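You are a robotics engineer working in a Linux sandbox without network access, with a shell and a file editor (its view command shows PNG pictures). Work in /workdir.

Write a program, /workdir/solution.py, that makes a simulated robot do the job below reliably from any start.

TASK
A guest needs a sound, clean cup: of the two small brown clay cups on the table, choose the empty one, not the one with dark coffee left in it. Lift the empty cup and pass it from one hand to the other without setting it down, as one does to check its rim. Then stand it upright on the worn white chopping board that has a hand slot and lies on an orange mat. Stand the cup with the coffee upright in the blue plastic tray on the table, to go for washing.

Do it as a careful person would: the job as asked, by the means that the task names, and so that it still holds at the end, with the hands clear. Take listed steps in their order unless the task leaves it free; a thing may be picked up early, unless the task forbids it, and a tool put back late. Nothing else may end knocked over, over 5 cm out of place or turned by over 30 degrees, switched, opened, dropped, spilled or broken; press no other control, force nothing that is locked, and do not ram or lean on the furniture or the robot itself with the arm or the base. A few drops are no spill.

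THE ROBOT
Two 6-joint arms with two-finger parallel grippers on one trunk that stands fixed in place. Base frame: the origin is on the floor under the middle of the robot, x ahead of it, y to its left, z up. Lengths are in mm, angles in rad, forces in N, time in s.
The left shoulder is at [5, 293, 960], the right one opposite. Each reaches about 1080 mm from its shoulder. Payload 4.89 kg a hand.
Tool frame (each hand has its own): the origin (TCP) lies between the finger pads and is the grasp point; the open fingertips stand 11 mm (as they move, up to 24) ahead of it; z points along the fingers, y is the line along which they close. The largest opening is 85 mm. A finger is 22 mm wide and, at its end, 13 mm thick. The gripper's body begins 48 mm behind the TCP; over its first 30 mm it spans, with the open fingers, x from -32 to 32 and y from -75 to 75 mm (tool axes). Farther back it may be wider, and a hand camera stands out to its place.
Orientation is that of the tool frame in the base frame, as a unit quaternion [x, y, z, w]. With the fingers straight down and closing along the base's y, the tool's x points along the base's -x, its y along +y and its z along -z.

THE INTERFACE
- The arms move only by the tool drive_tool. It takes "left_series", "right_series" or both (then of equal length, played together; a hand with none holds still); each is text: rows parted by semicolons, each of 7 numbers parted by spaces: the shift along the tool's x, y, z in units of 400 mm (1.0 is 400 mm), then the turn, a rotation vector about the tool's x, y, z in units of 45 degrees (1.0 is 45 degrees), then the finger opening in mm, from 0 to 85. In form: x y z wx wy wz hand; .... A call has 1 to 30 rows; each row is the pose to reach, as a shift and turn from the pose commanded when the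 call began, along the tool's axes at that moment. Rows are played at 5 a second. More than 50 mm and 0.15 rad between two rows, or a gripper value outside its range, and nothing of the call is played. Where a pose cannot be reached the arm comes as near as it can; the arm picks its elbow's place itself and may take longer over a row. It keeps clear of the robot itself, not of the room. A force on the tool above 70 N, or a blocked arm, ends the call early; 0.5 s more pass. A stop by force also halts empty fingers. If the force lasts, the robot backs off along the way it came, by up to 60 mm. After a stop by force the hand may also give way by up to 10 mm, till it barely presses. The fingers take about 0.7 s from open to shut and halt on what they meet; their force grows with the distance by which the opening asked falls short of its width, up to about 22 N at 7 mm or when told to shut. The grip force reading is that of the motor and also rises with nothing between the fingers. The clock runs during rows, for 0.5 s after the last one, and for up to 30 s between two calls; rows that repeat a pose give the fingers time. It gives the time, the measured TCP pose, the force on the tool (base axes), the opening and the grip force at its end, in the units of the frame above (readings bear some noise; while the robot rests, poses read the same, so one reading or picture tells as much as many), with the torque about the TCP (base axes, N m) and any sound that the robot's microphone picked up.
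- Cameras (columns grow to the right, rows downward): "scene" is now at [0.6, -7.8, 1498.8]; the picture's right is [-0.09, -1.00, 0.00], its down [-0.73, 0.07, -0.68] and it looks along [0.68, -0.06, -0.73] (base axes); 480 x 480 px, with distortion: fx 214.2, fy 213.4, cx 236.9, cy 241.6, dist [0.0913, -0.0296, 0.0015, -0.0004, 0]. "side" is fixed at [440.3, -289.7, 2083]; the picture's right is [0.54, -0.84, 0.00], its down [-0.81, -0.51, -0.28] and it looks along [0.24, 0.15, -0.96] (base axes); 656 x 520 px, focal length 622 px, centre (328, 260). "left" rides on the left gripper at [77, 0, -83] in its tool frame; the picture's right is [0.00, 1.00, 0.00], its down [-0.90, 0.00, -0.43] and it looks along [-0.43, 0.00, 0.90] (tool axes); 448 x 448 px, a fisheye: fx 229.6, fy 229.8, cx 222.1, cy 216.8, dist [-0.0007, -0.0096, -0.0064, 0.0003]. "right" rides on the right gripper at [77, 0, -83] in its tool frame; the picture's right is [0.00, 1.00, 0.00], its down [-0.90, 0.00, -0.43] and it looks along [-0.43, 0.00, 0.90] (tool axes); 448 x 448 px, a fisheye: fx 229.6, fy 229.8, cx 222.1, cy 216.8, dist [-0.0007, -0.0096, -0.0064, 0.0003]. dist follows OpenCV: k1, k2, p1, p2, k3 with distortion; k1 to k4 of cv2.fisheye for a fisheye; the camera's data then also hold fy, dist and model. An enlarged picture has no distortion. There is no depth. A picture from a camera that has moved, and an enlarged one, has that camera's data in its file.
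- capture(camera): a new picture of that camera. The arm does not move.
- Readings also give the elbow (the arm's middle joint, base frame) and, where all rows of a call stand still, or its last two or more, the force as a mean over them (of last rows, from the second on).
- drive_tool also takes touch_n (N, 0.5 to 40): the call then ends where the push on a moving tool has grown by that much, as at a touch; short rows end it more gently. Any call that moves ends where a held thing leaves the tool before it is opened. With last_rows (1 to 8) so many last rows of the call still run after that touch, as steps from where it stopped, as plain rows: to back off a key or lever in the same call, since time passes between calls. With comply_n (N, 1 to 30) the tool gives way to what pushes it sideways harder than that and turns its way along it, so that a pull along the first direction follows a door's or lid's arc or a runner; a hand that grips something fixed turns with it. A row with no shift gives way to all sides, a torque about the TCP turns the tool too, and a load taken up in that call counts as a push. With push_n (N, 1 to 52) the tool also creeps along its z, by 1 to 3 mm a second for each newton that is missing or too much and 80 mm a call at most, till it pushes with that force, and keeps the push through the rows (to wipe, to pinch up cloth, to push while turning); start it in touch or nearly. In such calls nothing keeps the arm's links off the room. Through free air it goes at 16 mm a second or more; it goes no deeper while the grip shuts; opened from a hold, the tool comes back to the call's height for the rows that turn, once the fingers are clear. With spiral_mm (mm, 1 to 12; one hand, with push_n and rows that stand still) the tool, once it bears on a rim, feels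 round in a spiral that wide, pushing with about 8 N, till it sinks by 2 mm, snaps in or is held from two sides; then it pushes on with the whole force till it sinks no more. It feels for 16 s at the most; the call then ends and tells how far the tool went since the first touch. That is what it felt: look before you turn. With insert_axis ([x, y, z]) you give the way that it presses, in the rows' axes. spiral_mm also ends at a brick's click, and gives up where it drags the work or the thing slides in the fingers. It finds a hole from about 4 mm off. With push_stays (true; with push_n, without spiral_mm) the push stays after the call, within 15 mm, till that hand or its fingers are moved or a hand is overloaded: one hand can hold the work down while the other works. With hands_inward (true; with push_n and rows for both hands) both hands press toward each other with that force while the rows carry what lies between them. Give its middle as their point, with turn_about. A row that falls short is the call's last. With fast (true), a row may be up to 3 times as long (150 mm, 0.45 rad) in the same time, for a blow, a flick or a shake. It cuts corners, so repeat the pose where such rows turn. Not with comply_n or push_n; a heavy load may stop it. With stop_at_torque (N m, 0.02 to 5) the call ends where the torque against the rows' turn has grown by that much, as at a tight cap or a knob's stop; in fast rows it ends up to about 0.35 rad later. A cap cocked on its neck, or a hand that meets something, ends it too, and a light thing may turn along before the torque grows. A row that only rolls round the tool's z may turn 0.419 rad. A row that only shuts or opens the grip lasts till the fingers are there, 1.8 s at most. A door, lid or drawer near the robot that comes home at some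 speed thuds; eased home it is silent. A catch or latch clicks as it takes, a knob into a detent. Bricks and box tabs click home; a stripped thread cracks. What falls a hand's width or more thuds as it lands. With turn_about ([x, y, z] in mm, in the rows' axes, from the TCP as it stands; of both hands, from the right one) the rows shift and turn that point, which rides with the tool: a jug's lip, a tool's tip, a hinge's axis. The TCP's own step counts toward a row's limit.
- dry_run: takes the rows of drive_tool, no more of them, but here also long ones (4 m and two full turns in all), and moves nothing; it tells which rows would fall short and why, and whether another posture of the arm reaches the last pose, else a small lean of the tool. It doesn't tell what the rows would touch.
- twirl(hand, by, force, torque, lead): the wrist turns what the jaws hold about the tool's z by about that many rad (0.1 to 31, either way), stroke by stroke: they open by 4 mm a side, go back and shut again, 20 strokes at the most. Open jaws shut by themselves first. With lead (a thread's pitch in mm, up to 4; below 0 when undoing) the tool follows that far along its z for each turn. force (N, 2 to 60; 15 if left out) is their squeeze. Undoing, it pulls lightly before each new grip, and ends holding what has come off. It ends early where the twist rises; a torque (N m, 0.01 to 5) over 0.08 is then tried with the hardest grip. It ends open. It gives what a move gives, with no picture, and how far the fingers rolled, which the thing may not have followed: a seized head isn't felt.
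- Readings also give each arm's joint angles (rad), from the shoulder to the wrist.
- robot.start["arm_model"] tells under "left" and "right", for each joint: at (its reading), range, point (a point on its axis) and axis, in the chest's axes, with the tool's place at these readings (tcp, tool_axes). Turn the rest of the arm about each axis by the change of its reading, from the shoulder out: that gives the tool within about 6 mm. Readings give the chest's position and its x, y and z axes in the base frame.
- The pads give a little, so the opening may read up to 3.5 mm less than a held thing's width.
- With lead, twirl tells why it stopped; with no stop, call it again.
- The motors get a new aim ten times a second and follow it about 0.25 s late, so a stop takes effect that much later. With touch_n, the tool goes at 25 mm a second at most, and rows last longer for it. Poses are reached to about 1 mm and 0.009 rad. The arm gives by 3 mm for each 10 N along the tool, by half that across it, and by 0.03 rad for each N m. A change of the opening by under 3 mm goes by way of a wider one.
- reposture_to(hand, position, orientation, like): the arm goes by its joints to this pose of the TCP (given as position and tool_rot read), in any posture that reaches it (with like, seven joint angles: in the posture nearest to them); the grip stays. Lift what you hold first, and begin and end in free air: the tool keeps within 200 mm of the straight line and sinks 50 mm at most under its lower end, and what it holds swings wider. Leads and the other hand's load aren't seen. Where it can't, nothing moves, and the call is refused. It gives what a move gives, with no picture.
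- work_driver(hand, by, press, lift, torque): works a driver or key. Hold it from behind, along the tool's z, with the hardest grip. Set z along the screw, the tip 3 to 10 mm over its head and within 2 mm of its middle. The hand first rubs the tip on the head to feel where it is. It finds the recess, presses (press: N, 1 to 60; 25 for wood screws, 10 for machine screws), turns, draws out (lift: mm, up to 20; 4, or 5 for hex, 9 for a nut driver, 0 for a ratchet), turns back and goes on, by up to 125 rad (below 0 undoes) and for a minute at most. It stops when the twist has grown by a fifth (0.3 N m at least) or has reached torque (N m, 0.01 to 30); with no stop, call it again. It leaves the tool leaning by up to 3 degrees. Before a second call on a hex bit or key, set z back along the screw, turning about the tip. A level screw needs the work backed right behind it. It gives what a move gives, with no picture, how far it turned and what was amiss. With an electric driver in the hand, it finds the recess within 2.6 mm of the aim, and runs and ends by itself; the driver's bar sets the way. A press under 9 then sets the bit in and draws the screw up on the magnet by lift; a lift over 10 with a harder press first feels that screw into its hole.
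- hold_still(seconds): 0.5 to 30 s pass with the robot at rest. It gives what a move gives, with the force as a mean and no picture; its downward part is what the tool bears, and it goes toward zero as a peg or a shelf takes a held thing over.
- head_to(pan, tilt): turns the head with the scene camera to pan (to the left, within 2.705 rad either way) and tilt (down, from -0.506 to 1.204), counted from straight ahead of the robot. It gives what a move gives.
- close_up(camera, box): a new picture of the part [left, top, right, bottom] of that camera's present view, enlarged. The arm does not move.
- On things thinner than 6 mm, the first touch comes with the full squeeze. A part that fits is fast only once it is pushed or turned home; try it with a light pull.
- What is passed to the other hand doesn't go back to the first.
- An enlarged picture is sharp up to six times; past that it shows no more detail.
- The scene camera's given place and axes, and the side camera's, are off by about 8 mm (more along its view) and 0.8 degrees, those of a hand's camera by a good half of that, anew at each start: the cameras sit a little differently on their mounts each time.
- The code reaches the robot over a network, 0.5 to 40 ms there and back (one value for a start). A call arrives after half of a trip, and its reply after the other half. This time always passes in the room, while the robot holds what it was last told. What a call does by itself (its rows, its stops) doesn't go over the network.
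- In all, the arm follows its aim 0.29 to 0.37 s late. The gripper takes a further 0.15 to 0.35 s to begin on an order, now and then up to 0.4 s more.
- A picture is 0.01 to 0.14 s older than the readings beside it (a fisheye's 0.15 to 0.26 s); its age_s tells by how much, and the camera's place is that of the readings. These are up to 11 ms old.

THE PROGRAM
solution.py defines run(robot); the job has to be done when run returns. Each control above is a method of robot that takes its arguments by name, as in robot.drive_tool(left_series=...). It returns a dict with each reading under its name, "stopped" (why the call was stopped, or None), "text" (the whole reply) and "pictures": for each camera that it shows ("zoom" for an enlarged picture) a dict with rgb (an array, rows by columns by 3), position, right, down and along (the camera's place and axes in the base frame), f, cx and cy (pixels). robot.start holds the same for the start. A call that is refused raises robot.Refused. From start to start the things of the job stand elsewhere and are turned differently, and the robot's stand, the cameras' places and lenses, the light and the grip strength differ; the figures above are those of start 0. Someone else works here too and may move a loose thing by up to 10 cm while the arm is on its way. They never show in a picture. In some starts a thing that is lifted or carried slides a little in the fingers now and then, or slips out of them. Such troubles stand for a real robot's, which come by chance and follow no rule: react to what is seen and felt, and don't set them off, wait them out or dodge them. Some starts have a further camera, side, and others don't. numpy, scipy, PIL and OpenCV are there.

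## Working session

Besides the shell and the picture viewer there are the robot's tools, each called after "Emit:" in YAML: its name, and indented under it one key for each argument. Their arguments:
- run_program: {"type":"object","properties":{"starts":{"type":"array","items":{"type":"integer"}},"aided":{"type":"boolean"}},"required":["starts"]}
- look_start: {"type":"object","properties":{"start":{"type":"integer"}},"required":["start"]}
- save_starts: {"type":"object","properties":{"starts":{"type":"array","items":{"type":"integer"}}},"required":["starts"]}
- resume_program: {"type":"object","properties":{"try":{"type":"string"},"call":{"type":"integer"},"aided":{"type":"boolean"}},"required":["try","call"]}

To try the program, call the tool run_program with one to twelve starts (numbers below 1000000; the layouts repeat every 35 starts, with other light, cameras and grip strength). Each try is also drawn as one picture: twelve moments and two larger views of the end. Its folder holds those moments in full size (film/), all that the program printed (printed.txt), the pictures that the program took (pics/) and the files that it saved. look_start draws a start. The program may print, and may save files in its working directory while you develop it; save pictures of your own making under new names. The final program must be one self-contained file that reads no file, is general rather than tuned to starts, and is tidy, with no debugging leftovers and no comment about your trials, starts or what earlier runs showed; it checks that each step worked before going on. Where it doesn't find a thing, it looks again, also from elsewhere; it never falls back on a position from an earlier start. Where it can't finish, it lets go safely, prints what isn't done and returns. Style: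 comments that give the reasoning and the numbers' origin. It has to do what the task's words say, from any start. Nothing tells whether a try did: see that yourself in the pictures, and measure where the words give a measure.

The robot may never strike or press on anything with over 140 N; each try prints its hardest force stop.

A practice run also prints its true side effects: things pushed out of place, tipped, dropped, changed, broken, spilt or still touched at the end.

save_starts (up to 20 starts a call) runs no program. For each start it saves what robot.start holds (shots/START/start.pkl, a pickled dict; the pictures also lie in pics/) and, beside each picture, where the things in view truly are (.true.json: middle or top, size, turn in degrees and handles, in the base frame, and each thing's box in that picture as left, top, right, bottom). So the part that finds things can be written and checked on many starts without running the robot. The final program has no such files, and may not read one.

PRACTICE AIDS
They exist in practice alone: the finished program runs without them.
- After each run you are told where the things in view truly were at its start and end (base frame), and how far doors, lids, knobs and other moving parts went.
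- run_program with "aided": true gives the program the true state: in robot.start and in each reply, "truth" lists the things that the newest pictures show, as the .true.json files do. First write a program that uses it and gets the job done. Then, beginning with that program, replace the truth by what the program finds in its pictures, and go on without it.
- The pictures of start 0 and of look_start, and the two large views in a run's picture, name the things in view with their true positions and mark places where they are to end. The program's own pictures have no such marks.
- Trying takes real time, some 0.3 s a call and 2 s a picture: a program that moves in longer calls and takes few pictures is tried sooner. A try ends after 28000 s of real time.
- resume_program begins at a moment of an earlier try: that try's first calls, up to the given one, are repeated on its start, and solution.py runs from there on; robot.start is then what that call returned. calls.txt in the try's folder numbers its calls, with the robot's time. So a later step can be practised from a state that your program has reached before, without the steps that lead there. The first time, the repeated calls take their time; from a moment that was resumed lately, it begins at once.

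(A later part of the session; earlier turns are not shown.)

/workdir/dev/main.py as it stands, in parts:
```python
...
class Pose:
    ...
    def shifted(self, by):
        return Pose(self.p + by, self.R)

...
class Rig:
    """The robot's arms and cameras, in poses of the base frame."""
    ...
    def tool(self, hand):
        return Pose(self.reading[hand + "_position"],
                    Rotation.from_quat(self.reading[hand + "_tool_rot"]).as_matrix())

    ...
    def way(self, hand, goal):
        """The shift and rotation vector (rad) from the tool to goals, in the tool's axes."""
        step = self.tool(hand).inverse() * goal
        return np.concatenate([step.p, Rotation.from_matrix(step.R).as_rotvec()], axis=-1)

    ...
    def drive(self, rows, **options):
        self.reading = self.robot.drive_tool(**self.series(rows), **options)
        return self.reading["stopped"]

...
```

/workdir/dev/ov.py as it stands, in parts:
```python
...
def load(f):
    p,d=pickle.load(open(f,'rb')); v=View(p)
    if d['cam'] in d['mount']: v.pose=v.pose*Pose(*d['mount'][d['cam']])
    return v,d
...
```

Emit:
run_program:
  starts: [1050,2101,3152,4203,5254,6305,7356,8408,9462,10517,11570,12630]

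```text
start 1050: the program ran to its end; ended at 170 s after 109 calls; force stops 0; side effects: tray was pushed out of place; picture: runs/019_start1050/film.png
truly, at the start (base frame, mm): clay salsa cup middle [651.0, -51.0, 926.0], turned -130.0 degrees; worn chopping board top [724.0, 323.0, 911.0], turned -93.0 degrees; clay salsa cup middle [779.0, -209.0, 926.0], turned -175.0 degrees; plastic tray middle [700.0, -460.0, 914.0], turned -90.0 degrees; worn chopping board middle [724.0, 323.0, 906.0], turned -93.0 degrees; tortilla press lever middle [970.0, -201.0, 1170.0], turned to 112.0 degrees (shut -1.0, open 112.0); non-slip mat middle [758.0, 438.0, 901.0], turned -85.0 degrees
truly, at the end (base frame, mm): clay salsa cup middle [721.0, 326.0, 937.0], turned -97.0 degrees; worn chopping board top [724.0, 323.0, 911.0], turned -93.0 degrees; clay salsa cup middle [696.0, -609.0, 930.0], turned -154.0 degrees; plastic tray middle [697.0, -588.0, 914.0], turned -92.0 degrees; non-slip mat middle [758.0, 438.0, 901.0], turned -85.0 degrees; worn chopping board middle [724.0, 323.0, 906.0], turned -93.0 degrees; plum tomato middle [822.0, 734.0, 929.0]; fourth table drawer middle [734.0, -565.0, 782.0], slid to 0.0 (shut 0.0, open 330.0); second table drawer middle [734.0, 585.0, 782.0], slid to 0.0 (shut 0.0, open 330.0); plum tomato middle [808.0, 803.0, 930.0]
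truly, parts that move: tortilla press lever turns from -1 (shut) to 112 (open) degrees: 112 at the start, 112 to 112 on the way, 112 at the end; fourth table drawer slides from 0 (shut) to 330 (open) mm: 0 at the start, 0 to 0 on the way, 0 at the end; second table drawer slides from 0 (shut) to 330 (open) mm: 0 at the start, 0 to 0 on the way, 0 at the end; third table drawer slides from 0 (shut) to 330 (open) mm: 0 at the start, 0 to 0 on the way, 0 at the end; kitchen timer dial turns from 0 (shut) to 355 (open) degrees: 0 at the start, 0 to 0 on the way, 0 at the end
Setback: the cup has slid too far in the right hand
Done.

start 2101: the program ran to its end; ended at 140 s after 88 calls; force stops 0; side effects: none; picture: runs/019_start2101/film.png
truly, at the start (base frame, mm): clay salsa cup middle [657.0, 38.0, 926.0], turned -138.0 degrees; worn chopping board top [674.0, 373.0, 911.0], turned -93.0 degrees; clay salsa cup middle [743.0, -123.0, 926.0], turned -88.0 degrees; plastic tray middle [621.0, -563.0, 914.0], turned -95.0 degrees; tortilla press lever middle [920.0, -151.0, 1170.0], turned to 112.0 degrees (shut -1.0, open 112.0); worn chopping board middle [674.0, 373.0, 906.0], turned -93.0 degrees
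truly, at the end (base frame, mm): clay salsa cup middle [677.0, 377.0, 937.0], turned -115.0 degrees; worn chopping board top [674.0, 373.0, 911.0], turned -93.0 degrees; clay salsa cup middle [627.0, -562.0, 930.0], turned -85.0 degrees; plastic tray middle [621.0, -563.0, 914.0], turned -95.0 degrees; non-slip mat middle [708.0, 488.0, 901.0], turned -85.0 degrees; worn chopping board middle [674.0, 373.0, 906.0], turned -93.0 degrees; fourth table drawer middle [684.0, -515.0, 782.0], slid to 0.0 (shut 0.0, open 330.0); kitchen timer dial middle [860.0, -670.0, 948.0], turned to 0.0 degrees (shut 0.0, open 355.0); plum tomato middle [772.0, 784.0, 929.0]; second table drawer middle [684.0, 635.0, 782.0], slid to 0.0 (shut 0.0, open 330.0); kitchen timer middle [860.0, -670.0, 917.0], turned -90.0 degrees; plum tomato middle [758.0, 853.0, 930.0]
truly, parts that move: tortilla press lever turns from -1 (shut) to 112 (open) degrees: 112 at the start, 112 to 112 on the way, 112 at the end; fourth table drawer slides from 0 (shut) to 330 (open) mm: 0 at the start, 0 to 0 on the way, 0 at the end; kitchen timer dial turns from 0 (shut) to 355 (open) degrees: 0 at the start, 0 to 0 on the way, 0 at the end; second table drawer slides from 0 (shut) to 330 (open) mm: 0 at the start, 0 to 0 on the way, 0 at the end; third table drawer slides from 0 (shut) to 330 (open) mm: 0 at the start, 0 to 0 on the way, 0 at the end
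Done.

start 3152: the program ran to its end; ended at 180 s after 119 calls; force stops 0; side effects: none; picture: runs/019_start3152/film.png
truly, at the start (base frame, mm): clay salsa cup middle [648.0, 65.0, 926.0], turned 26.0 degrees; worn chopping board top [774.0, 423.0, 911.0], turned -93.0 degrees; clay salsa cup middle [679.0, -117.0, 926.0], turned 118.0 degrees; plastic tray middle [750.0, -360.0, 914.0], turned -90.0 degrees; worn chopping board middle [774.0, 423.0, 906.0], turned -93.0 degrees
truly, at the end (base frame, mm): clay salsa cup middle [766.0, 423.0, 937.0], turned 53.0 degrees; worn chopping board top [774.0, 423.0, 911.0], turned -93.0 degrees; clay salsa cup middle [744.0, -357.0, 930.0], turned 118.0 degrees; plastic tray middle [750.0, -360.0, 914.0], turned -90.0 degrees; worn chopping board middle [774.0, 423.0, 906.0], turned -93.0 degrees; non-slip mat middle [808.0, 538.0, 901.0], turned -85.0 degrees; fourth table drawer middle [784.0, -465.0, 782.0], slid to 0.0 (shut 0.0, open 330.0)
truly, parts that move: fourth table drawer slides from 0 (shut) to 330 (open) mm: 0 at the start, 0 to 0 on the way, 0 at the end; second table drawer slides from 0 (shut) to 330 (open) mm: 0 at the start, 0 to 0 on the way, 0 at the end; third table drawer slides from 0 (shut) to 330 (open) mm: 0 at the start, 0 to 0 on the way, 0 at the end; tortilla press lever turns from -1 (shut) to 112 (open) degrees: 112 at the start, 112 to 112 on the way, 112 at the end; kitchen timer dial turns from 0 (shut) to 355 (open) degrees: 0 at the start, 0 to 0 on the way, 0 at the end
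Setback: the empty cup doesn't stand on the chopping board
Setback: a pose was missed by 44 mm
Setback: a pose was missed by 67 mm
Setback: a pose was missed by 67 mm
Setback: a pose was missed by 66 mm
Setback: a pose was missed by 67 mm
Done.

start 4203: the program ran to its end; ended at 142 s after 97 calls; force stops 0; side effects: none; picture: runs/019_start4203/film.png
truly, at the start (base frame, mm): clay salsa cup middle [722.0, -42.0, 926.0], turned 124.0 degrees; worn chopping board top [724.0, 323.0, 911.0], turned -93.0 degrees; clay salsa cup middle [759.0, -218.0, 926.0], turned -42.0 degrees; plastic tray middle [700.0, -460.0, 914.0], turned -90.0 degrees; worn chopping board middle [724.0, 323.0, 906.0], turned -93.0 degrees; non-slip mat middle [758.0, 438.0, 901.0], turned -85.0 degrees; third table drawer middle [734.0, 10.0, 782.0], slid to 0.0 (shut 0.0, open 330.0)
truly, at the end (base frame, mm): clay salsa cup middle [727.0, 324.0, 937.0], turned 154.0 degrees; worn chopping board top [724.0, 323.0, 911.0], turned -93.0 degrees; clay salsa cup middle [707.0, -445.0, 930.0], turned -41.0 degrees; plastic tray middle [700.0, -460.0, 914.0], turned -90.0 degrees; non-slip mat middle [758.0, 438.0, 901.0], turned -85.0 degrees; worn chopping board middle [724.0, 323.0, 906.0], turned -93.0 degrees; plum tomato middle [822.0, 734.0, 929.0]; fourth table drawer middle [734.0, -565.0, 782.0], slid to 0.0 (shut 0.0, open 330.0); second table drawer middle [734.0, 585.0, 782.0], slid to 0.0 (shut 0.0, open 330.0); plum tomato middle [808.0, 803.0, 930.0]
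truly, parts that move: third table drawer slides from 0 (shut) to 330 (open) mm: 0 at the start, 0 to 0 on the way, 0 at the end; fourth table drawer slides from 0 (shut) to 330 (open) mm: 0 at the start, 0 to 0 on the way, 0 at the end; second table drawer slides from 0 (shut) to 330 (open) mm: 0 at the start, 0 to 0 on the way, 0 at the end; tortilla press lever turns from -1 (shut) to 112 (open) degrees: 112 at the start, 112 to 112 on the way, 112 at the end; kitchen timer dial turns from 0 (shut) to 355 (open) degrees: 0 at the start, 0 to 0 on the way, 0 at the end
Done.

start 5254: the program ran to its end; ended at 141 s after 91 calls; force stops 0; side effects: none; picture: runs/019_start5254/film.png
truly, at the start (base frame, mm): clay salsa cup middle [608.0, -76.0, 926.0], turned -173.0 degrees; worn chopping board top [724.0, 373.0, 911.0], turned -93.0 degrees; clay salsa cup middle [767.0, -109.0, 926.0], turned 72.0 degrees; plastic tray middle [670.0, -377.0, 914.0], turned 0.0 degrees; worn chopping board middle [724.0, 373.0, 906.0], turned -93.0 degrees
truly, at the end (base frame, mm): clay salsa cup middle [728.0, 372.0, 937.0], turned -140.0 degrees; worn chopping board top [724.0, 373.0, 911.0], turned -93.0 degrees; clay salsa cup middle [650.0, -386.0, 930.0], turned 76.0 degrees; plastic tray middle [670.0, -377.0, 914.0], turned 0.0 degrees; non-slip mat middle [758.0, 488.0, 901.0], turned -85.0 degrees; worn chopping board middle [724.0, 373.0, 906.0], turned -93.0 degrees; fourth table drawer middle [734.0, -515.0, 782.0], slid to 0.0 (shut 0.0, open 330.0); second table drawer middle [734.0, 635.0, 782.0], slid to 0.0 (shut 0.0, open 330.0); plum tomato middle [822.0, 784.0, 929.0]; kitchen timer dial middle [910.0, -670.0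, 948.0], turned to 0.0 degrees (shut 0.0, open 355.0)
truly, parts that move: fourth table drawer slides from 0 (shut) to 330 (open) mm: 0 at the start, 0 to 0 on the way, 0 at the end; second table drawer slides from 0 (shut) to 330 (open) mm: 0 at the start, 0 to 0 on the way, 0 at the end; kitchen timer dial turns from 0 (shut) to 355 (open) degrees: 0 at the start, 0 to 0 on the way, 0 at the end; third table drawer slides from 0 (shut) to 330 (open) mm: 0 at the start, 0 to 0 on the way, 0 at the end; tortilla press lever turns from -1 (shut) to 112 (open) degrees: 112 at the start, 112 to 112 on the way, 112 at the end
Done.

start 6305: the program ran to its end; ended at 142 s after 91 calls; force stops 0; side effects: none; picture: runs/019_start6305/film.png
truly, at the start (base frame, mm): clay salsa cup middle [650.0, -74.0, 926.0], turned -115.0 degrees; worn chopping board top [774.0, 423.0, 911.0], turned -93.0 degrees; clay salsa cup middle [811.0, -119.0, 926.0], turned 4.0 degrees; plastic tray middle [720.0, -364.0, 914.0], turned -90.0 degrees; worn chopping board middle [774.0, 423.0, 906.0], turned -93.0 degrees; third table drawer middle [784.0, 110.0, 782.0], slid to 0.0 (shut 0.0, open 330.0)
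truly, at the end (base frame, mm): clay salsa cup middle [767.0, 418.0, 937.0], turned -89.0 degrees; worn chopping board top [774.0, 423.0, 911.0], turned -93.0 degrees; clay salsa cup middle [719.0, -359.0, 930.0], turned 5.0 degrees; plastic tray middle [720.0, -364.0, 914.0], turned -90.0 degrees; worn chopping board middle [774.0, 423.0, 906.0], turned -93.0 degrees; non-slip mat middle [808.0, 538.0, 901.0], turned -85.0 degrees; fourth table drawer middle [784.0, -465.0, 782.0], slid to 0.0 (shut 0.0, open 330.0)
truly, parts that move: third table drawer slides from 0 (shut) to 330 (open) mm: 0 at the start, 0 to 0 on the way, 0 at the end; fourth table drawer slides from 0 (shut) to 330 (open) mm: 0 at the start, 0 to 0 on the way, 0 at the end; tortilla press lever turns from -1 (shut) to 112 (open) degrees: 112 at the start, 112 to 112 on the way, 112 at the end; second table drawer slides from 0 (shut) to 330 (open) mm: 0 at the start, 0 to 0 on the way, 0 at the end; kitchen timer dial turns from 0 (shut) to 355 (open) degrees: 0 at the start, 0 to 0 on the way, 0 at the end
Done.

start 7356: the program ran to its end; ended at 136 s after 86 calls; force stops 0; side effects: none; picture: runs/019_start7356/film.png
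truly, at the start (base frame, mm): clay salsa cup middle [548.0, 20.0, 926.0], turned 24.0 degrees; worn chopping board top [674.0, 373.0, 911.0], turned -93.0 degrees; clay salsa cup middle [705.0, -129.0, 926.0], turned -129.0 degrees; plastic tray middle [617.0, -481.0, 914.0], turned 6.0 degrees; worn chopping board middle [674.0, 373.0, 906.0], turned -93.0 degrees; tortilla press lever middle [920.0, -151.0, 1170.0], turned to 112.0 degrees (shut -1.0, open 112.0)
truly, at the end (base frame, mm): clay salsa cup middle [676.0, 373.0, 937.0], turned 52.0 degrees; worn chopping board top [674.0, 373.0, 911.0], turned -93.0 degrees; clay salsa cup middle [615.0, -481.0, 930.0], turned -126.0 degrees; plastic tray middle [617.0, -481.0, 914.0], turned 6.0 degrees; non-slip mat middle [708.0, 488.0, 901.0], turned -85.0 degrees; worn chopping board middle [674.0, 373.0, 906.0], turned -93.0 degrees; fourth table drawer middle [684.0, -515.0, 782.0], slid to 0.0 (shut 0.0, open 330.0); kitchen timer dial middle [860.0, -670.0, 948.0], turned to 0.0 degrees (shut 0.0, open 355.0); plum tomato middle [772.0, 784.0, 929.0]; second table drawer middle [684.0, 635.0, 782.0], slid to 0.0 (shut 0.0, open 330.0); kitchen timer middle [860.0, -670.0, 917.0], turned -90.0 degrees; plum tomato middle [758.0, 853.0, 930.0]
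truly, parts that move: tortilla press lever turns from -1 (shut) to 112 (open) degrees: 112 at the start, 112 to 112 on the way, 112 at the end; fourth table drawer slides from 0 (shut) to 330 (open) mm: 0 at the start, 0 to 0 on the way, 0 at the end; kitchen timer dial turns from 0 (shut) to 355 (open) degrees: 0 at the start, 0 to 0 on the way, 0 at the end; second table drawer slides from 0 (shut) to 330 (open) mm: 0 at the start, 0 to 0 on the way, 0 at the end; third table drawer slides from 0 (shut) to 330 (open) mm: 0 at the start, 0 to 0 on the way, 0 at the end
Done.

start 8408: the program ran to its end; ended at 225 s after 138 calls; force stops 0; side effects: none; picture: runs/019_start8408/film.png
truly, at the start (base frame, mm): clay salsa cup middle [549.0, -65.0, 926.0], turned 113.0 degrees; worn chopping board top [674.0, 323.0, 911.0], turned -93.0 degrees; clay salsa cup middle [583.0, -204.0, 926.0], turned -3.0 degrees; plastic tray middle [635.0, -585.0, 914.0], turned 85.0 degrees; worn chopping board middle [674.0, 323.0, 906.0], turned -93.0 degrees; third table drawer middle [684.0, 10.0, 782.0], slid to 0.0 (shut 0.0, open 330.0); tortilla press lever middle [920.0, -201.0, 1170.0], turned to 112.0 degrees (shut -1.0, open 112.0); non-slip mat middle [708.0, 438.0, 901.0], turned -85.0 degrees; masa ball middle [920.0, -43.0, 924.0]
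truly, at the end (base frame, mm): clay salsa cup middle [663.0, 331.0, 937.0], turned 171.0 degrees; worn chopping board top [674.0, 323.0, 911.0], turned -93.0 degrees; clay salsa cup middle [633.0, -587.0, 930.0], turned -2.0 degrees; plastic tray middle [635.0, -585.0, 914.0], turned 85.0 degrees; non-slip mat middle [708.0, 438.0, 901.0], turned -85.0 degrees; worn chopping board middle [674.0, 323.0, 906.0], turned -93.0 degrees; plum tomato middle [772.0, 734.0, 929.0]; fourth table drawer middle [684.0, -565.0, 782.0], slid to 0.0 (shut 0.0, open 330.0); second table drawer middle [684.0, 585.0, 782.0], slid to 0.0 (shut 0.0, open 330.0); plum tomato middle [758.0, 803.0, 930.0]; kitchen timer dial middle [860.0, -720.0, 948.0], turned to 0.0 degrees (shut 0.0, open 355.0); kitchen timer middle [860.0, -720.0, 917.0], turned -90.0 degrees
truly, parts that move: third table drawer slides from 0 (shut) to 330 (open) mm: 0 at the start, 0 to 0 on the way, 0 at the end; tortilla press lever turns from -1 (shut) to 112 (open) degrees: 112 at the start, 112 to 112 on the way, 112 at the end; fourth table drawer slides from 0 (shut) to 330 (open) mm: 0 at the start, 0 to 0 on the way, 0 at the end; second table drawer slides from 0 (shut) to 330 (open) mm: 0 at the start, 0 to 0 on the way, 0 at the end; kitchen timer dial turns from 0 (shut) to 355 (open) degrees: 0 at the start, 0 to 0 on the way, 0 at the end
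Setback: the cup has slid too far in the right hand
Setback: the cup has slid too far in the right hand
Done.

start 9462: the program ran to its end; ended at 225 s after 161 calls; force stops 0; side effects: none; picture: runs/019_start9462/film.png
truly, at the start (base frame, mm): clay salsa cup middle [568.0, -81.0, 926.0], turned -176.0 degrees; worn chopping board top [674.0, 323.0, 911.0], turned -93.0 degrees; clay salsa cup middle [714.0, -124.0, 926.0], turned -66.0 degrees; plastic tray middle [650.0, -460.0, 914.0], turned -90.0 degrees; tortilla press lever middle [920.0, -201.0, 1170.0], turned to 112.0 degrees (shut -1.0, open 112.0); worn chopping board middle [674.0, 323.0, 906.0], turned -93.0 degrees
truly, at the end (base frame, mm): clay salsa cup middle [672.0, 321.0, 937.0], turned -153.0 degrees; worn chopping board top [674.0, 323.0, 911.0], turned -93.0 degrees; clay salsa cup middle [646.0, -459.0, 930.0], turned -65.0 degrees; plastic tray middle [650.0, -460.0, 914.0], turned -90.0 degrees; non-slip mat middle [708.0, 438.0, 901.0], turned -85.0 degrees; worn chopping board middle [674.0, 323.0, 906.0], turned -93.0 degrees; plum tomato middle [772.0, 734.0, 929.0]; fourth table drawer middle [684.0, -565.0, 782.0], slid to 0.0 (shut 0.0, open 330.0); second table drawer middle [684.0, 585.0, 782.0], slid to 0.0 (shut 0.0, open 330.0); plum tomato middle [758.0, 803.0, 930.0]; kitchen timer dial middle [860.0, -720.0, 948.0], turned to 0.0 degrees (shut 0.0, open 355.0); kitchen timer middle [860.0, -720.0, 917.0], turned -90.0 degrees
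truly, parts that move: tortilla press lever turns from -1 (shut) to 112 (open) degrees: 112 at the start, 112 to 112 on the way, 112 at the end; fourth table drawer slides from 0 (shut) to 330 (open) mm: 0 at the start, 0 to 0 on the way, 0 at the end; second table drawer slides from 0 (shut) to 330 (open) mm: 0 at the start, 0 to 0 on the way, 0 at the end; kitchen timer dial turns from 0 (shut) to 355 (open) degrees: 0 at the start, 0 to 0 on the way, 0 at the end; third table drawer slides from 0 (shut) to 330 (open) mm: 0 at the start, 0 to 0 on the way, 0 at the end
Done.

start 10517: the program ran to its end; ended at 140 s after 87 calls; force stops 0; side effects: none; picture: runs/019_start10517/film.png
truly, at the start (base frame, mm): clay salsa cup middle [542.0, -6.0, 926.0], turned -78.0 degrees; worn chopping board top [674.0, 373.0, 911.0], turned -93.0 degrees; clay salsa cup middle [732.0, -68.0, 926.0], turned 144.0 degrees; plastic tray middle [618.0, -432.0, 914.0], turned 98.0 degrees; worn chopping board middle [674.0, 373.0, 906.0], turned -93.0 degrees; third table drawer middle [684.0, 60.0, 782.0], slid to 0.0 (shut 0.0, open 330.0); non-slip mat middle [708.0, 488.0, 901.0], turned -85.0 degrees; masa ball middle [920.0, 7.0, 924.0]; tortilla press lever middle [920.0, -151.0, 1170.0], turned to 112.0 degrees (shut -1.0, open 112.0); clay side plate middle [920.0, -20.0, 913.0], turned -90.0 degrees
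truly, at the end (base frame, mm): clay salsa cup middle [667.0, 376.0, 937.0], turned -61.0 degrees; worn chopping board top [674.0, 373.0, 911.0], turned -93.0 degrees; clay salsa cup middle [617.0, -432.0, 930.0], turned 143.0 degrees; plastic tray middle [618.0, -432.0, 914.0], turned 98.0 degrees; non-slip mat middle [708.0, 488.0, 901.0], turned -85.0 degrees; worn chopping board middle [674.0, 373.0, 906.0], turned -93.0 degrees; fourth table drawer middle [684.0, -515.0, 782.0], slid to 0.0 (shut 0.0, open 330.0); kitchen timer dial middle [860.0, -670.0, 948.0], turned to 0.0 degrees (shut 0.0, open 355.0); plum tomato middle [772.0, 784.0, 929.0]; second table drawer middle [684.0, 635.0, 782.0], slid to 0.0 (shut 0.0, open 330.0); kitchen timer middle [860.0, -670.0, 917.0], turned -90.0 degrees; plum tomato middle [758.0, 853.0, 930.0]
truly, parts that move: third table drawer slides from 0 (shut) to 330 (open) mm: 0 at the start, 0 to 0 on the way, 0 at the end; tortilla press lever turns from -1 (shut) to 112 (open) degrees: 112 at the start, 112 to 112 on the way, 112 at the end; fourth table drawer slides from 0 (shut) to 330 (open) mm: 0 at the start, 0 to 0 on the way, 0 at the end; kitchen timer dial turns from 0 (shut) to 355 (open) degrees: 0 at the start, 0 to 0 on the way, 0 at the end; second table drawer slides from 0 (shut) to 330 (open) mm: 0 at the start, 0 to 0 on the way, 0 at the end
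Done.

start 11570: the program ran to its end; ended at 179 s after 111 calls; force stops 0; side effects: none; picture: runs/019_start11570/film.png
truly, at the start (base frame, mm): clay salsa cup middle [685.0, -36.0, 926.0], turned -125.0 degrees; worn chopping board top [774.0, 373.0, 911.0], turned -93.0 degrees; clay salsa cup middle [863.0, -83.0, 926.0], turned 175.0 degrees; plastic tray middle [716.0, -490.0, 914.0], turned 93.0 degrees
truly, at the end (base frame, mm): clay salsa cup middle [771.0, 372.0, 937.0], turned -95.0 degrees; worn chopping board top [774.0, 373.0, 911.0], turned -93.0 degrees; clay salsa cup middle [709.0, -489.0, 930.0], turned -177.0 degrees; plastic tray middle [716.0, -490.0, 914.0], turned 93.0 degrees; non-slip mat middle [808.0, 488.0, 901.0], turned -85.0 degrees; worn chopping board middle [774.0, 373.0, 906.0], turned -93.0 degrees; fourth table drawer middle [784.0, -515.0, 782.0], slid to 0.0 (shut 0.0, open 330.0)
truly, parts that move: fourth table drawer slides from 0 (shut) to 330 (open) mm: 0 at the start, 0 to 0 on the way, 0 at the end; third table drawer slides from 0 (shut) to 330 (open) mm: 0 at the start, 0 to 0 on the way, 0 at the end; tortilla press lever turns from -1 (shut) to 112 (open) degrees: 112 at the start, 112 to 112 on the way, 112 at the end; second table drawer slides from 0 (shut) to 330 (open) mm: 0 at the start, 0 to 0 on the way, 0 at the end; kitchen scale tare button slides from 0 (shut) to 2 (open) mm: -0 at the start, -0 to -0 on the way, -0 at the end; kitchen timer dial turns from 0 (shut) to 355 (open) degrees: 0 at the start, 0 to 0 on the way, 0 at the end
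Setback: the cup has slid too far in the right hand
Done.

start 12630: the program ran to its end; ended at 135 s after 84 calls; force stops 0; side effects: none; picture: runs/019_start12630/film.png
truly, at the start (base frame, mm): clay salsa cup middle [604.0, -9.0, 926.0], turned 130.0 degrees; worn chopping board top [724.0, 373.0, 911.0], turned -93.0 degrees; clay salsa cup middle [659.0, -167.0, 926.0], turned -47.0 degrees; plastic tray middle [675.0, -487.0, 914.0], turned 177.0 degrees
truly, at the end (base frame, mm): clay salsa cup middle [721.0, 376.0, 937.0], turned 160.0 degrees; worn chopping board top [724.0, 373.0, 911.0], turned -93.0 degrees; clay salsa cup middle [668.0, -484.0, 930.0], turned -45.0 degrees; plastic tray middle [675.0, -487.0, 914.0], turned 177.0 degrees; non-slip mat middle [758.0, 488.0, 901.0], turned -85.0 degrees; worn chopping board middle [724.0, 373.0, 906.0], turned -93.0 degrees; fourth table drawer middle [734.0, -515.0, 782.0], slid to 0.0 (shut 0.0, open 330.0); second table drawer middle [734.0, 635.0, 782.0], slid to 0.0 (shut 0.0, open 330.0); plum tomato middle [822.0, 784.0, 929.0]; kitchen timer dial middle [910.0, -670.0, 948.0], turned to 0.0 degrees (shut 0.0, open 355.0)
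truly, parts that move: fourth table drawer slides from 0 (shut) to 330 (open) mm: 0 at the start, 0 to 0 on the way, 0 at the end; second table drawer slides from 0 (shut) to 330 (open) mm: 0 at the start, 0 to 0 on the way, 0 at the end; kitchen timer dial turns from 0 (shut) to 355 (open) degrees: 0 at the start, 0 to 0 on the way, 0 at the end; third table drawer slides from 0 (shut) to 330 (open) mm: 0 at the start, 0 to 0 on the way, 0 at the end; tortilla press lever turns from -1 (shut) to 112 (open) degrees: 112 at the start, 112 to 112 on the way, 112 at the end
Done.
```

```bash
cd /workdir; sed -n '55,95p' runs/019_start1050/calls.txt | cut -c1-210; ls runs/019_start1050/pics | grep png | tr '\n' ' '
```

```text
55 85.6 s capture
56 86.1 s capture
57 86.6 s dry_run
58 91.4 s drive_tool
59 91.4 s capture
60 93.6 s drive_tool
61 93.6 s capture
62 97.8 s drive_tool
63 99.2 s drive_tool
64 101.6 s drive_tool
65 103.0 s drive_tool
66 103.0 s capture
67 103.5 s capture
68 106.5 s drive_tool
69 106.5 s capture
70 111.5 s drive_tool
71 111.5 s capture
72 113.5 s hold_still
73 114.5 s drive_tool
74 116.9 s drive_tool
75 119.3 s drive_tool
76 124.1 s drive_tool
77 125.1 s head_to
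78 125.1 s capture
79 126.7 s close_up
80 127.0 s close_up
81 127.2 s capture
82 127.6 s capture
83 128.1 s dry_run
84 132.9 s drive_tool
85 132.9 s capture
86 134.8 s drive_tool
87 134.8 s capture
88 138.5 s drive_tool
89 139.9 s drive_tool
90 142.3 s drive_tool
91 143.7 s drive_tool
92 143.7 s capture
93 144.2 s capture
94 146.6 s drive_tool
95 150.2 s drive_tool
000_left.png 000_right.png 000_scene.png 000_side.png 002_left.png 003_right.png 007_scene.png 008_zoom.png 009_zoom.png 010_right.png 011_left.png 015_right.png 017_right.png 024_right.png 026_right.png 029_right.png 030_left.png 032_right.png 033_left.png 038_left.png 039_right.png 045_left.png 047_left.png 050_left.png 052_left.png 055_left.png 060_left.png 064_scene.png 065_zoom.png 066_zoom.png 067_right.png 068_left.png 072_right.png 074_right.png 081_right.png 082_right.png 084_right.png 087_right.png 095_scene.png 096_zoom.png 097_zoom.png 098_right.png 099_left.png 103_right.png 105_right.png 111_right.png 112_right.png 116_right.png 118_right.png 123_right.png 127_scene.png 128_zoom.png 129_zoom.png 130_right.png 131_left.png 
```

View /workdir/runs/019_start1050/film.png

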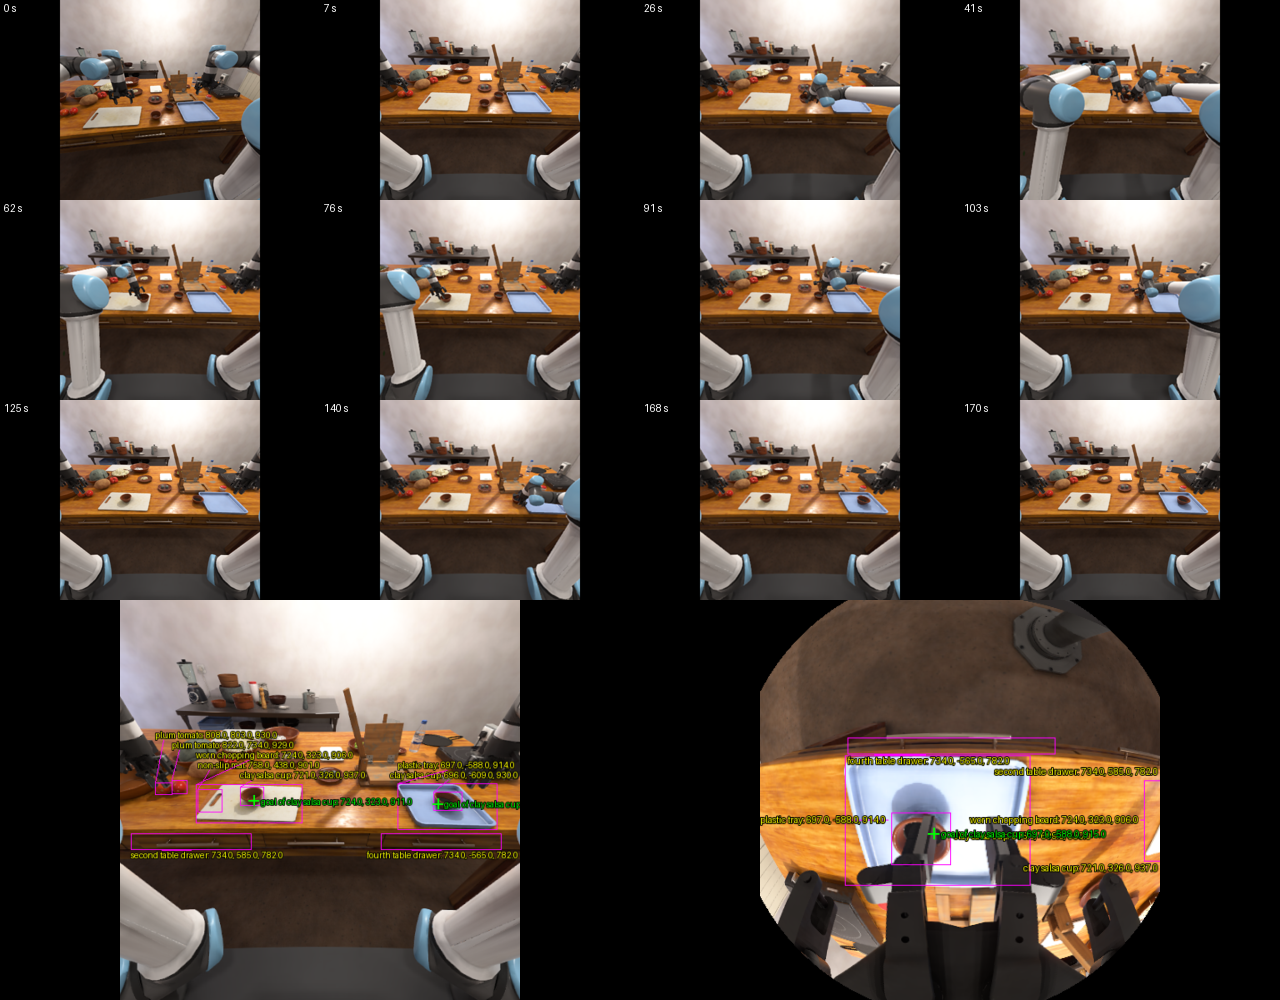

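```bash
cd /workdir; cat > dev/pp.py <<'E'
import sys,cv2,json,numpy as np
cols,sz=int(sys.argv[1]),int(sys.argv[2]); ims=[]
for f in sys.argv[3:]:
    im=cv2.resize(cv2.imread(f),(sz,sz),interpolation=cv2.INTER_AREA); cv2.putText(im,f.split('/')[-1],(3,14),0,.5,(0,255,0),1); ims.append(im)
    try: print(f.split('/')[-1],json.load(open(f[:-3]+'json')).get('position'))
    except Exception as e: pass
while len(ims)%cols: ims.append(np.zeros((sz,sz,3),np.uint8))
cv2.imwrite('dev/m.png',np.vstack([np.hstack(ims[i:i+cols]) for i in range(0,len(ims),cols)]))
E
P=runs/019_start1050/pics; python dev/pp.py 3 400 $P/074_right.png $P/081_right.png $P/082_right.png $P/084_right.png $P/087_right.png $P/097_zoom.png; ls runs/019_start1050; cat $P/084_right.json | head -c 600
```

```text
074_right.png [682.4, -129.3, 1077.6]
081_right.png [698.8, -128.6, 1044.1]
082_right.png [698.7, -128.6, 1044.1]
084_right.png [648.6, -129.1, 1044.4]
087_right.png [625.6, -325.3, 1049.7]
097_zoom.png [7.0, -0.1, 1509.5]
calls.txt
film
film.png
pics
printed.txt
solution.py
{"position": [648.6, -129.1, 1044.4], "right": [0.9404, -0.0002, 0.3398], "down": [-0.148, -0.9004, 0.4092], "along": [0.3059, -0.4352, -0.8467], "f": 229.6, "cx": 222.1, "cy": 216.8, "fy": 229.8, "dist": [-0.0007, -0.0096, -0.0064, 0.0003], "model": "fisheye", "age_s": 0.198}
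```

View /workdir/dev/m.png

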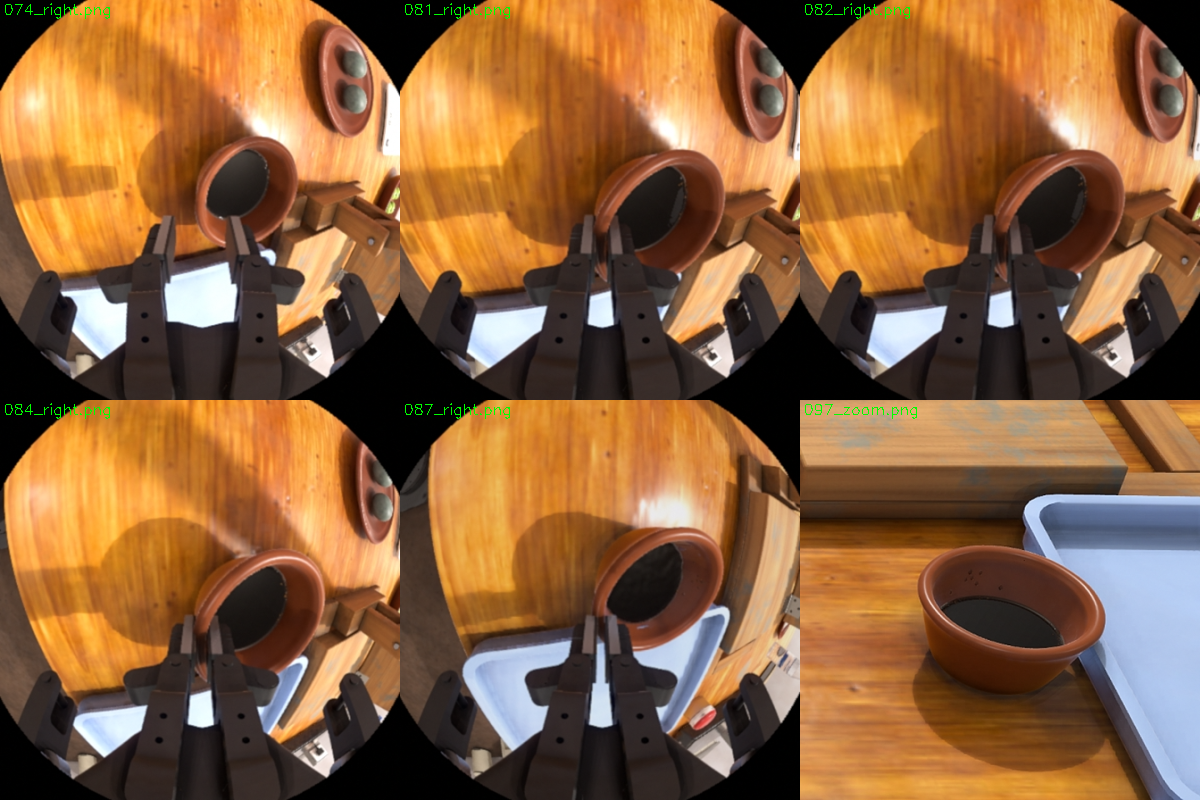

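```bash
cd /workdir; cat > solution.py <<'E'
def run(robot):
    def show(o):
        print({k:o[k] for k in o if k.startswith('right_') and 'joint' not in k and 'elbow' not in k}, o.get('stopped'))
    print(robot.start['text'][:300] if 'text' in robot.start else '')
    o=robot.hold_still(seconds=0.5); show(o)
    o=robot.capture(camera='right'); print([(t['centre'],t['tilt']) for t in o['truth'] if 'centre' in t and ('cup' in t['name'] or 'tray' in t['name'])])
E
```

```text
(no output)
```

Emit:
resume_program:
  try: "runs/019_start1050"
  call: 69
  aided: true

```text
start 1050: the program ran to its end; ended at 108 s after 2 calls; force stops 0; side effects: salsa cup is still touched; picture: runs/020_start1050/film.png
truly, at the start (base frame, mm): clay salsa cup middle [651.0, -51.0, 926.0], turned -130.0 degrees; worn chopping board top [724.0, 323.0, 911.0], turned -93.0 degrees; clay salsa cup middle [779.0, -209.0, 926.0], turned -175.0 degrees; plastic tray middle [700.0, -460.0, 914.0], turned -90.0 degrees; worn chopping board middle [724.0, 323.0, 906.0], turned -93.0 degrees; tortilla press lever middle [970.0, -201.0, 1170.0], turned to 112.0 degrees (shut -1.0, open 112.0); non-slip mat middle [758.0, 438.0, 901.0], turned -85.0 degrees
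truly, at the end (base frame, mm): clay salsa cup middle [721.0, 326.0, 937.0], turned -97.0 degrees; worn chopping board top [724.0, 323.0, 911.0], turned -93.0 degrees; clay salsa cup middle [726.0, -208.0, 941.0], turned -173.0 degrees; plastic tray middle [700.0, -460.0, 914.0], turned -90.0 degrees; third table drawer middle [734.0, 10.0, 782.0], slid to 0.0 (shut 0.0, open 330.0); masa ball middle [970.0, -97.0, 924.0]; clay side plate middle [970.0, -70.0, 913.0], turned -90.0 degrees; masa ball middle [970.0, -43.0, 924.0]; non-slip mat middle [758.0, 438.0, 901.0], turned -85.0 degrees; tortilla press middle [970.0, -421.0, 967.0], turned -90.0 degrees; tortilla press lever middle [970.0, -201.0, 1170.0], turned to 112.0 degrees (shut -1.0, open 112.0); worn chopping board middle [724.0, 323.0, 906.0], turned -93.0 degrees; fourth table drawer middle [734.0, -565.0, 782.0], slid to 0.0 (shut 0.0, open 330.0); plum tomato middle [822.0, 734.0, 929.0]; second table drawer middle [734.0, 585.0, 782.0], slid to 0.0 (shut 0.0, open 330.0); plum tomato middle [808.0, 803.0, 930.0]
truly, parts that move: tortilla press lever turns from -1 (shut) to 112 (open) degrees: 112 at the start, 112 to 112 on the way, 112 at the end; fourth table drawer slides from 0 (shut) to 330 (open) mm: 0 at the start, 0 to 0 on the way, 0 at the end; second table drawer slides from 0 (shut) to 330 (open) mm: 0 at the start, 0 to 0 on the way, 0 at the end; third table drawer slides from 0 (shut) to 330 (open) mm: 0 at the start, 0 to 0 on the way, 0 at the end
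taken
{'right_position': [676.9, -207.2, 966.9], 'right_tool_rot': [0.697, 0.696, 0.12, 0.124], 'right_force': [-0.5, -0.4, -3.4], 'right_mean force': [-0.01, -0.24, -2.86], 'right_wrist_torque': [0.0, 0.13, -0.02], 'right_grip_width': 6.8, 'right_finger_force': 21.7} None
[([721.0, 326.0, 937.0], 0), ([726.0, -208.0, 941.0], 1), ([700.0, -460.0, 914.0], 0)]
```

Emit:
resume_program:
  try: "runs/019_start1050"
  call: 70
  aided: true

```text
start 1050: the program ran to its end; ended at 113 s after 2 calls; force stops 0; side effects: tray was pushed out of place; salsa cup is still touched; picture: runs/021_start1050/film.png
truly, at the start (base frame, mm): clay salsa cup middle [651.0, -51.0, 926.0], turned -130.0 degrees; worn chopping board top [724.0, 323.0, 911.0], turned -93.0 degrees; clay salsa cup middle [779.0, -209.0, 926.0], turned -175.0 degrees; plastic tray middle [700.0, -460.0, 914.0], turned -90.0 degrees; worn chopping board middle [724.0, 323.0, 906.0], turned -93.0 degrees; tortilla press lever middle [970.0, -201.0, 1170.0], turned to 112.0 degrees (shut -1.0, open 112.0); non-slip mat middle [758.0, 438.0, 901.0], turned -85.0 degrees
truly, at the end (base frame, mm): clay salsa cup middle [721.0, 326.0, 937.0], turned -97.0 degrees; worn chopping board top [724.0, 323.0, 911.0], turned -93.0 degrees; clay salsa cup middle [711.0, -386.0, 931.0], turned -163.0 degrees; plastic tray middle [697.0, -588.0, 914.0], turned -92.0 degrees; fourth table drawer middle [734.0, -565.0, 782.0], slid to 0.0 (shut 0.0, open 330.0); tortilla press middle [970.0, -421.0, 967.0], turned -90.0 degrees; non-slip mat middle [758.0, 438.0, 901.0], turned -85.0 degrees; worn chopping board middle [724.0, 323.0, 906.0], turned -93.0 degrees; kitchen timer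 dial middle [910.0, -720.0, 948.0], turned to 0.0 degrees (shut 0.0, open 355.0); plum tomato middle [822.0, 734.0, 929.0]; kitchen timer middle [910.0, -720.0, 917.0], turned -90.0 degrees; second table drawer middle [734.0, 585.0, 782.0], slid to 0.0 (shut 0.0, open 330.0); tortilla press lever middle [970.0, -201.0, 1170.0], turned to 112.0 degrees (shut -1.0, open 112.0); plum tomato middle [808.0, 803.0, 930.0]; masa ball middle [970.0, -97.0, 924.0]
truly, parts that move: tortilla press lever turns from -1 (shut) to 112 (open) degrees: 112 at the start, 112 to 112 on the way, 112 at the end; third table drawer slides from 0 (shut) to 330 (open) mm: 0 at the start, 0 to 0 on the way, 0 at the end; fourth table drawer slides from 0 (shut) to 330 (open) mm: 0 at the start, 0 to 0 on the way, 0 at the end; second table drawer slides from 0 (shut) to 330 (open) mm: 0 at the start, 0 to 0 on the way, 0 at the end; kitchen timer dial turns from 0 (shut) to 355 (open) degrees: 0 at the start, 0 to 0 on the way, 0 at the end
time: 111.5
left_position: [540.3, 538.9, 1150.2]
left_tool_rot: [0.001, 1.0, 0.003, 0.004]
left_force: [-0.2, -0.3, -0.1]
left_mean force: [0.09, 0.18, -0.01]
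left_wrist_torque: [0.01, -0.01, -0.01]
left_grip_width: 31.6
left_finger_force: 0.0
left_joint angles: [-0.517, -0.042, 0.0, 1.595, 1.562, 
{'right_position': [654.5, -403.2, 972.0], 'right_tool_rot': [0.696, 0.697, 0.122, 0.126], 'right_force': [-1.0, 1.1, 1.4], 'right_mean force': [-0.55, 1.38, 1.95], 'right_wrist_torque': [0.0, -0.07, 0.07], 'right_grip_width': 4.8, 'right_finger_force': 20.1} None
[([721.0, 326.0, 937.0], 0), ([711.0, -386.0, 931.0], 13), ([697.0, -588.0, 914.0], 0)]
```

```bash
cd /workdir; (sed '/^def run(robot):/,$d' dev/main.py; cat <<'E'
def run(robot):
    np.set_printoptions(precision=1, suppress=True)
    rig=Rig(robot); rig.opening['right']=0; rig.reading=robot.hold_still(seconds=0.5)
    def go(name,d,n,rows=None):
        t=rig.tool('right'); t0=rig.reading['time']; c=rows or int(np.ceil(np.linalg.norm(d)/5))
        w=np.outer(np.minimum(np.arange(1,c+3)/c,1),rig.way('right',t.shifted(np.array(d,float))))
        st=rig.drive({'right':w},touch_n=n); r=rig.reading
        o=robot.capture(camera='right')
        print(name,n,'moved',rig.tool('right').p-t.p,'dt %.1f'%(r['time']-t0),r['right_force'],r.get('right_mean force'),r['right_wrist_torque'],r['right_grip_width'],str(st)[:70],[(x['centre'],x['tilt']) for x in o['truth'] if 'centre' in x and ('cup' in x['name'] or 'tray' in x['name'])][-2:])
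    for n in (0.7,1.0,1.5):
        go('free',[0,100,0],n,10); go('free up',[0,-40,40],n,6); go('free down',[0,-60,-40],n,8)
    go('back',[0,100,0],5,10)
    go('land',[0,-100,-25],1.5,20)
    go('up',[0,0,967-rig.tool('right').p[2]],5)
    go('wall',[0,-330-rig.tool('right').p[1],0],1.0,20)
    go('back',[0,20,0],5)
    go('wall',[0,-70,0],1.5,10)
E
) > solution.py
```

```text
(no output)
```

Emit:
resume_program:
  try: "runs/019_start1050"
  call: 69
  aided: true

```text
start 1050: the program ran to its end; ended at 144 s after 31 calls; force stops 0; side effects: tray was pushed out of place; salsa cup is still touched; picture: runs/022_start1050/film.png
truly, at the start (base frame, mm): clay salsa cup middle [651.0, -51.0, 926.0], turned -130.0 degrees; worn chopping board top [724.0, 323.0, 911.0], turned -93.0 degrees; clay salsa cup middle [779.0, -209.0, 926.0], turned -175.0 degrees; plastic tray middle [700.0, -460.0, 914.0], turned -90.0 degrees; worn chopping board middle [724.0, 323.0, 906.0], turned -93.0 degrees; tortilla press lever middle [970.0, -201.0, 1170.0], turned to 112.0 degrees (shut -1.0, open 112.0); non-slip mat middle [758.0, 438.0, 901.0], turned -85.0 degrees
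truly, at the end (base frame, mm): clay salsa cup middle [721.0, 326.0, 937.0], turned -97.0 degrees; worn chopping board top [724.0, 323.0, 911.0], turned -93.0 degrees; clay salsa cup middle [729.0, -336.0, 935.0], turned -171.0 degrees; plastic tray middle [694.0, -532.0, 914.0], turned -93.0 degrees; tortilla press middle [970.0, -421.0, 967.0], turned -90.0 degrees; fourth table drawer middle [734.0, -565.0, 782.0], slid to 0.0 (shut 0.0, open 330.0); non-slip mat middle [758.0, 438.0, 901.0], turned -85.0 degrees; worn chopping board middle [724.0, 323.0, 906.0], turned -93.0 degrees; masa ball middle [970.0, -97.0, 924.0]; tortilla press lever middle [970.0, -201.0, 1170.0], turned to 112.0 degrees (shut -1.0, open 112.0); third table drawer middle [734.0, 10.0, 782.0], slid to 0.0 (shut 0.0, open 330.0); clay side plate middle [970.0, -70.0, 913.0], turned -90.0 degrees; plum tomato middle [822.0, 734.0, 929.0]; masa ball middle [970.0, -43.0, 924.0]; second table drawer middle [734.0, 585.0, 782.0], slid to 0.0 (shut 0.0, open 330.0); plum tomato middle [808.0, 803.0, 930.0]
truly, parts that move: tortilla press lever turns from -1 (shut) to 112 (open) degrees: 112 at the start, 112 to 112 on the way, 112 at the end; third table drawer slides from 0 (shut) to 330 (open) mm: 0 at the start, 0 to 0 on the way, 0 at the end; fourth table drawer slides from 0 (shut) to 330 (open) mm: 0 at the start, 0 to 0 on the way, 0 at the end; second table drawer slides from 0 (shut) to 330 (open) mm: 0 at the start, 0 to 0 on the way, 0 at the end
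.03, 0.02] 6.4 stopped in row 3 (right hand): the force on the tool changed by as muc [([730.0, -185.0, 926.0], 1), ([700.0, -460.0, 914.0], 0)]
free 1.0 moved [-0.9 27.5  0.1] dt 2.0 [-0.7, 1.2, 0.5] None [0.0, 0.09, 0.02] 6.4 stopped in row 4 (right hand): the force on the tool changed by as muc [([729.0, -157.0, 926.0], 1), ([700.0, -460.0, 914.0], 0)]
free up 1.0 moved [  0.  -12.4  10. ] dt 1.6 [-0.7, -0.3, -1.9] None [0.0, 0.14, 0.02] 6.4 stopped in row 3 (right hand): the force on the tool changed by as muc [([729.0, -170.0, 936.0], 0), ([700.0, -460.0, 914.0], 0)]
free down 1.0 moved [  0.5 -17.9 -10.1] dt 1.9 [0.4, 0.3, -2.2] None [-0.03, 0.12, 0.0] 6.4 stopped in row 4 (right hand): the force on the tool changed by as muc [([729.0, -188.0, 926.0], 0), ([700.0, -460.0, 914.0], 0)]
free 1.5 moved [-0.2  1.4  0.1] dt 0.9 [-0.6, 0.3, -2.8] None [-0.03, 0.14, -0.02] 6.4 stopped in row 1 (right hand): the force on the tool changed by as muc [([729.0, -187.0, 926.0], 0), ([700.0, -460.0, 914.0], 0)]
free up 1.5 moved [ -0.1 -40.1  39.4] dt 3.3 [-0.5, -0.3, -1.9] [0.45, -0.17, -2.98] [0.0, 0.18, 0.01] 6.4 None [([729.0, -227.0, 965.0], 0), ([700.0, -460.0, 914.0], 0)]
free down 1.5 moved [  0.1 -54.6 -37.8] dt 3.6 [0.7, 0.8, -3.4] None [0.01, 0.15, 0.02] 6.4 stopped in row 9 (right hand): the force on the tool changed by as muc [([729.0, -281.0, 928.0], 0), ([699.0, -483.0, 914.0], 0)]
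back 5 moved [-1.3 99.9  0.1] dt 5.0 [0.7, 0.1, -2.9] [-0.35, -0.21, -2.95] [0.01, 0.11, 0.02] 6.4 None [([728.0, -181.0, 928.0], 0), ([699.0, -483.0, 914.0], 0)]
land 1.5 moved [ 0.2 -8.3 -1.7] dt 1.3 [-1.4, -0.1, -2.5] None [-0.05, 0.12, 0.0] 6.4 stopped in row 4 (right hand): the force on the tool changed by as muc [([728.0, -190.0, 926.0], 0), ([699.0, -483.0, 914.0], 0)]
up 5 moved [ 0.3 -0.1  8.6] dt 1.5 [-0.5, -1.2, -2.8] [-0.15, -0.23, -2.93] [0.0, 0.15, -0.01] 6.4 None [([729.0, -190.0, 935.0], 0), ([699.0, -483.0, 914.0], 0)]
wall 1.0 moved [  0.  -96.8  -1.2] dt 4.8 [-0.2, 0.2, -2.6] None [0.01, 0.13, 0.03] 6.4 stopped in row 16 (right hand): the force on the tool changed by as mu [([729.0, -287.0, 934.0], 0), ([699.0, -487.0, 914.0], 0)]
back 5 moved [ 0.5 19.7  0.3] dt 1.8 [-0.3, -0.2, -2.6] [0.2, 0.05, -2.91] [-0.03, 0.15, 0.03] 6.4 None [([729.0, -267.0, 934.0], 0), ([699.0, -487.0, 914.0], 0)]
wall 1.5 moved [  0.3 -69.4   0.8] dt 3.8 [0.0, 1.8, -2.5] [-0.28, 0.5, -2.43] [0.02, 0.11, 0.04] 6.4 None [([729.0, -336.0, 935.0], 0), ([694.0, -532.0, 914.0], 0)]
```

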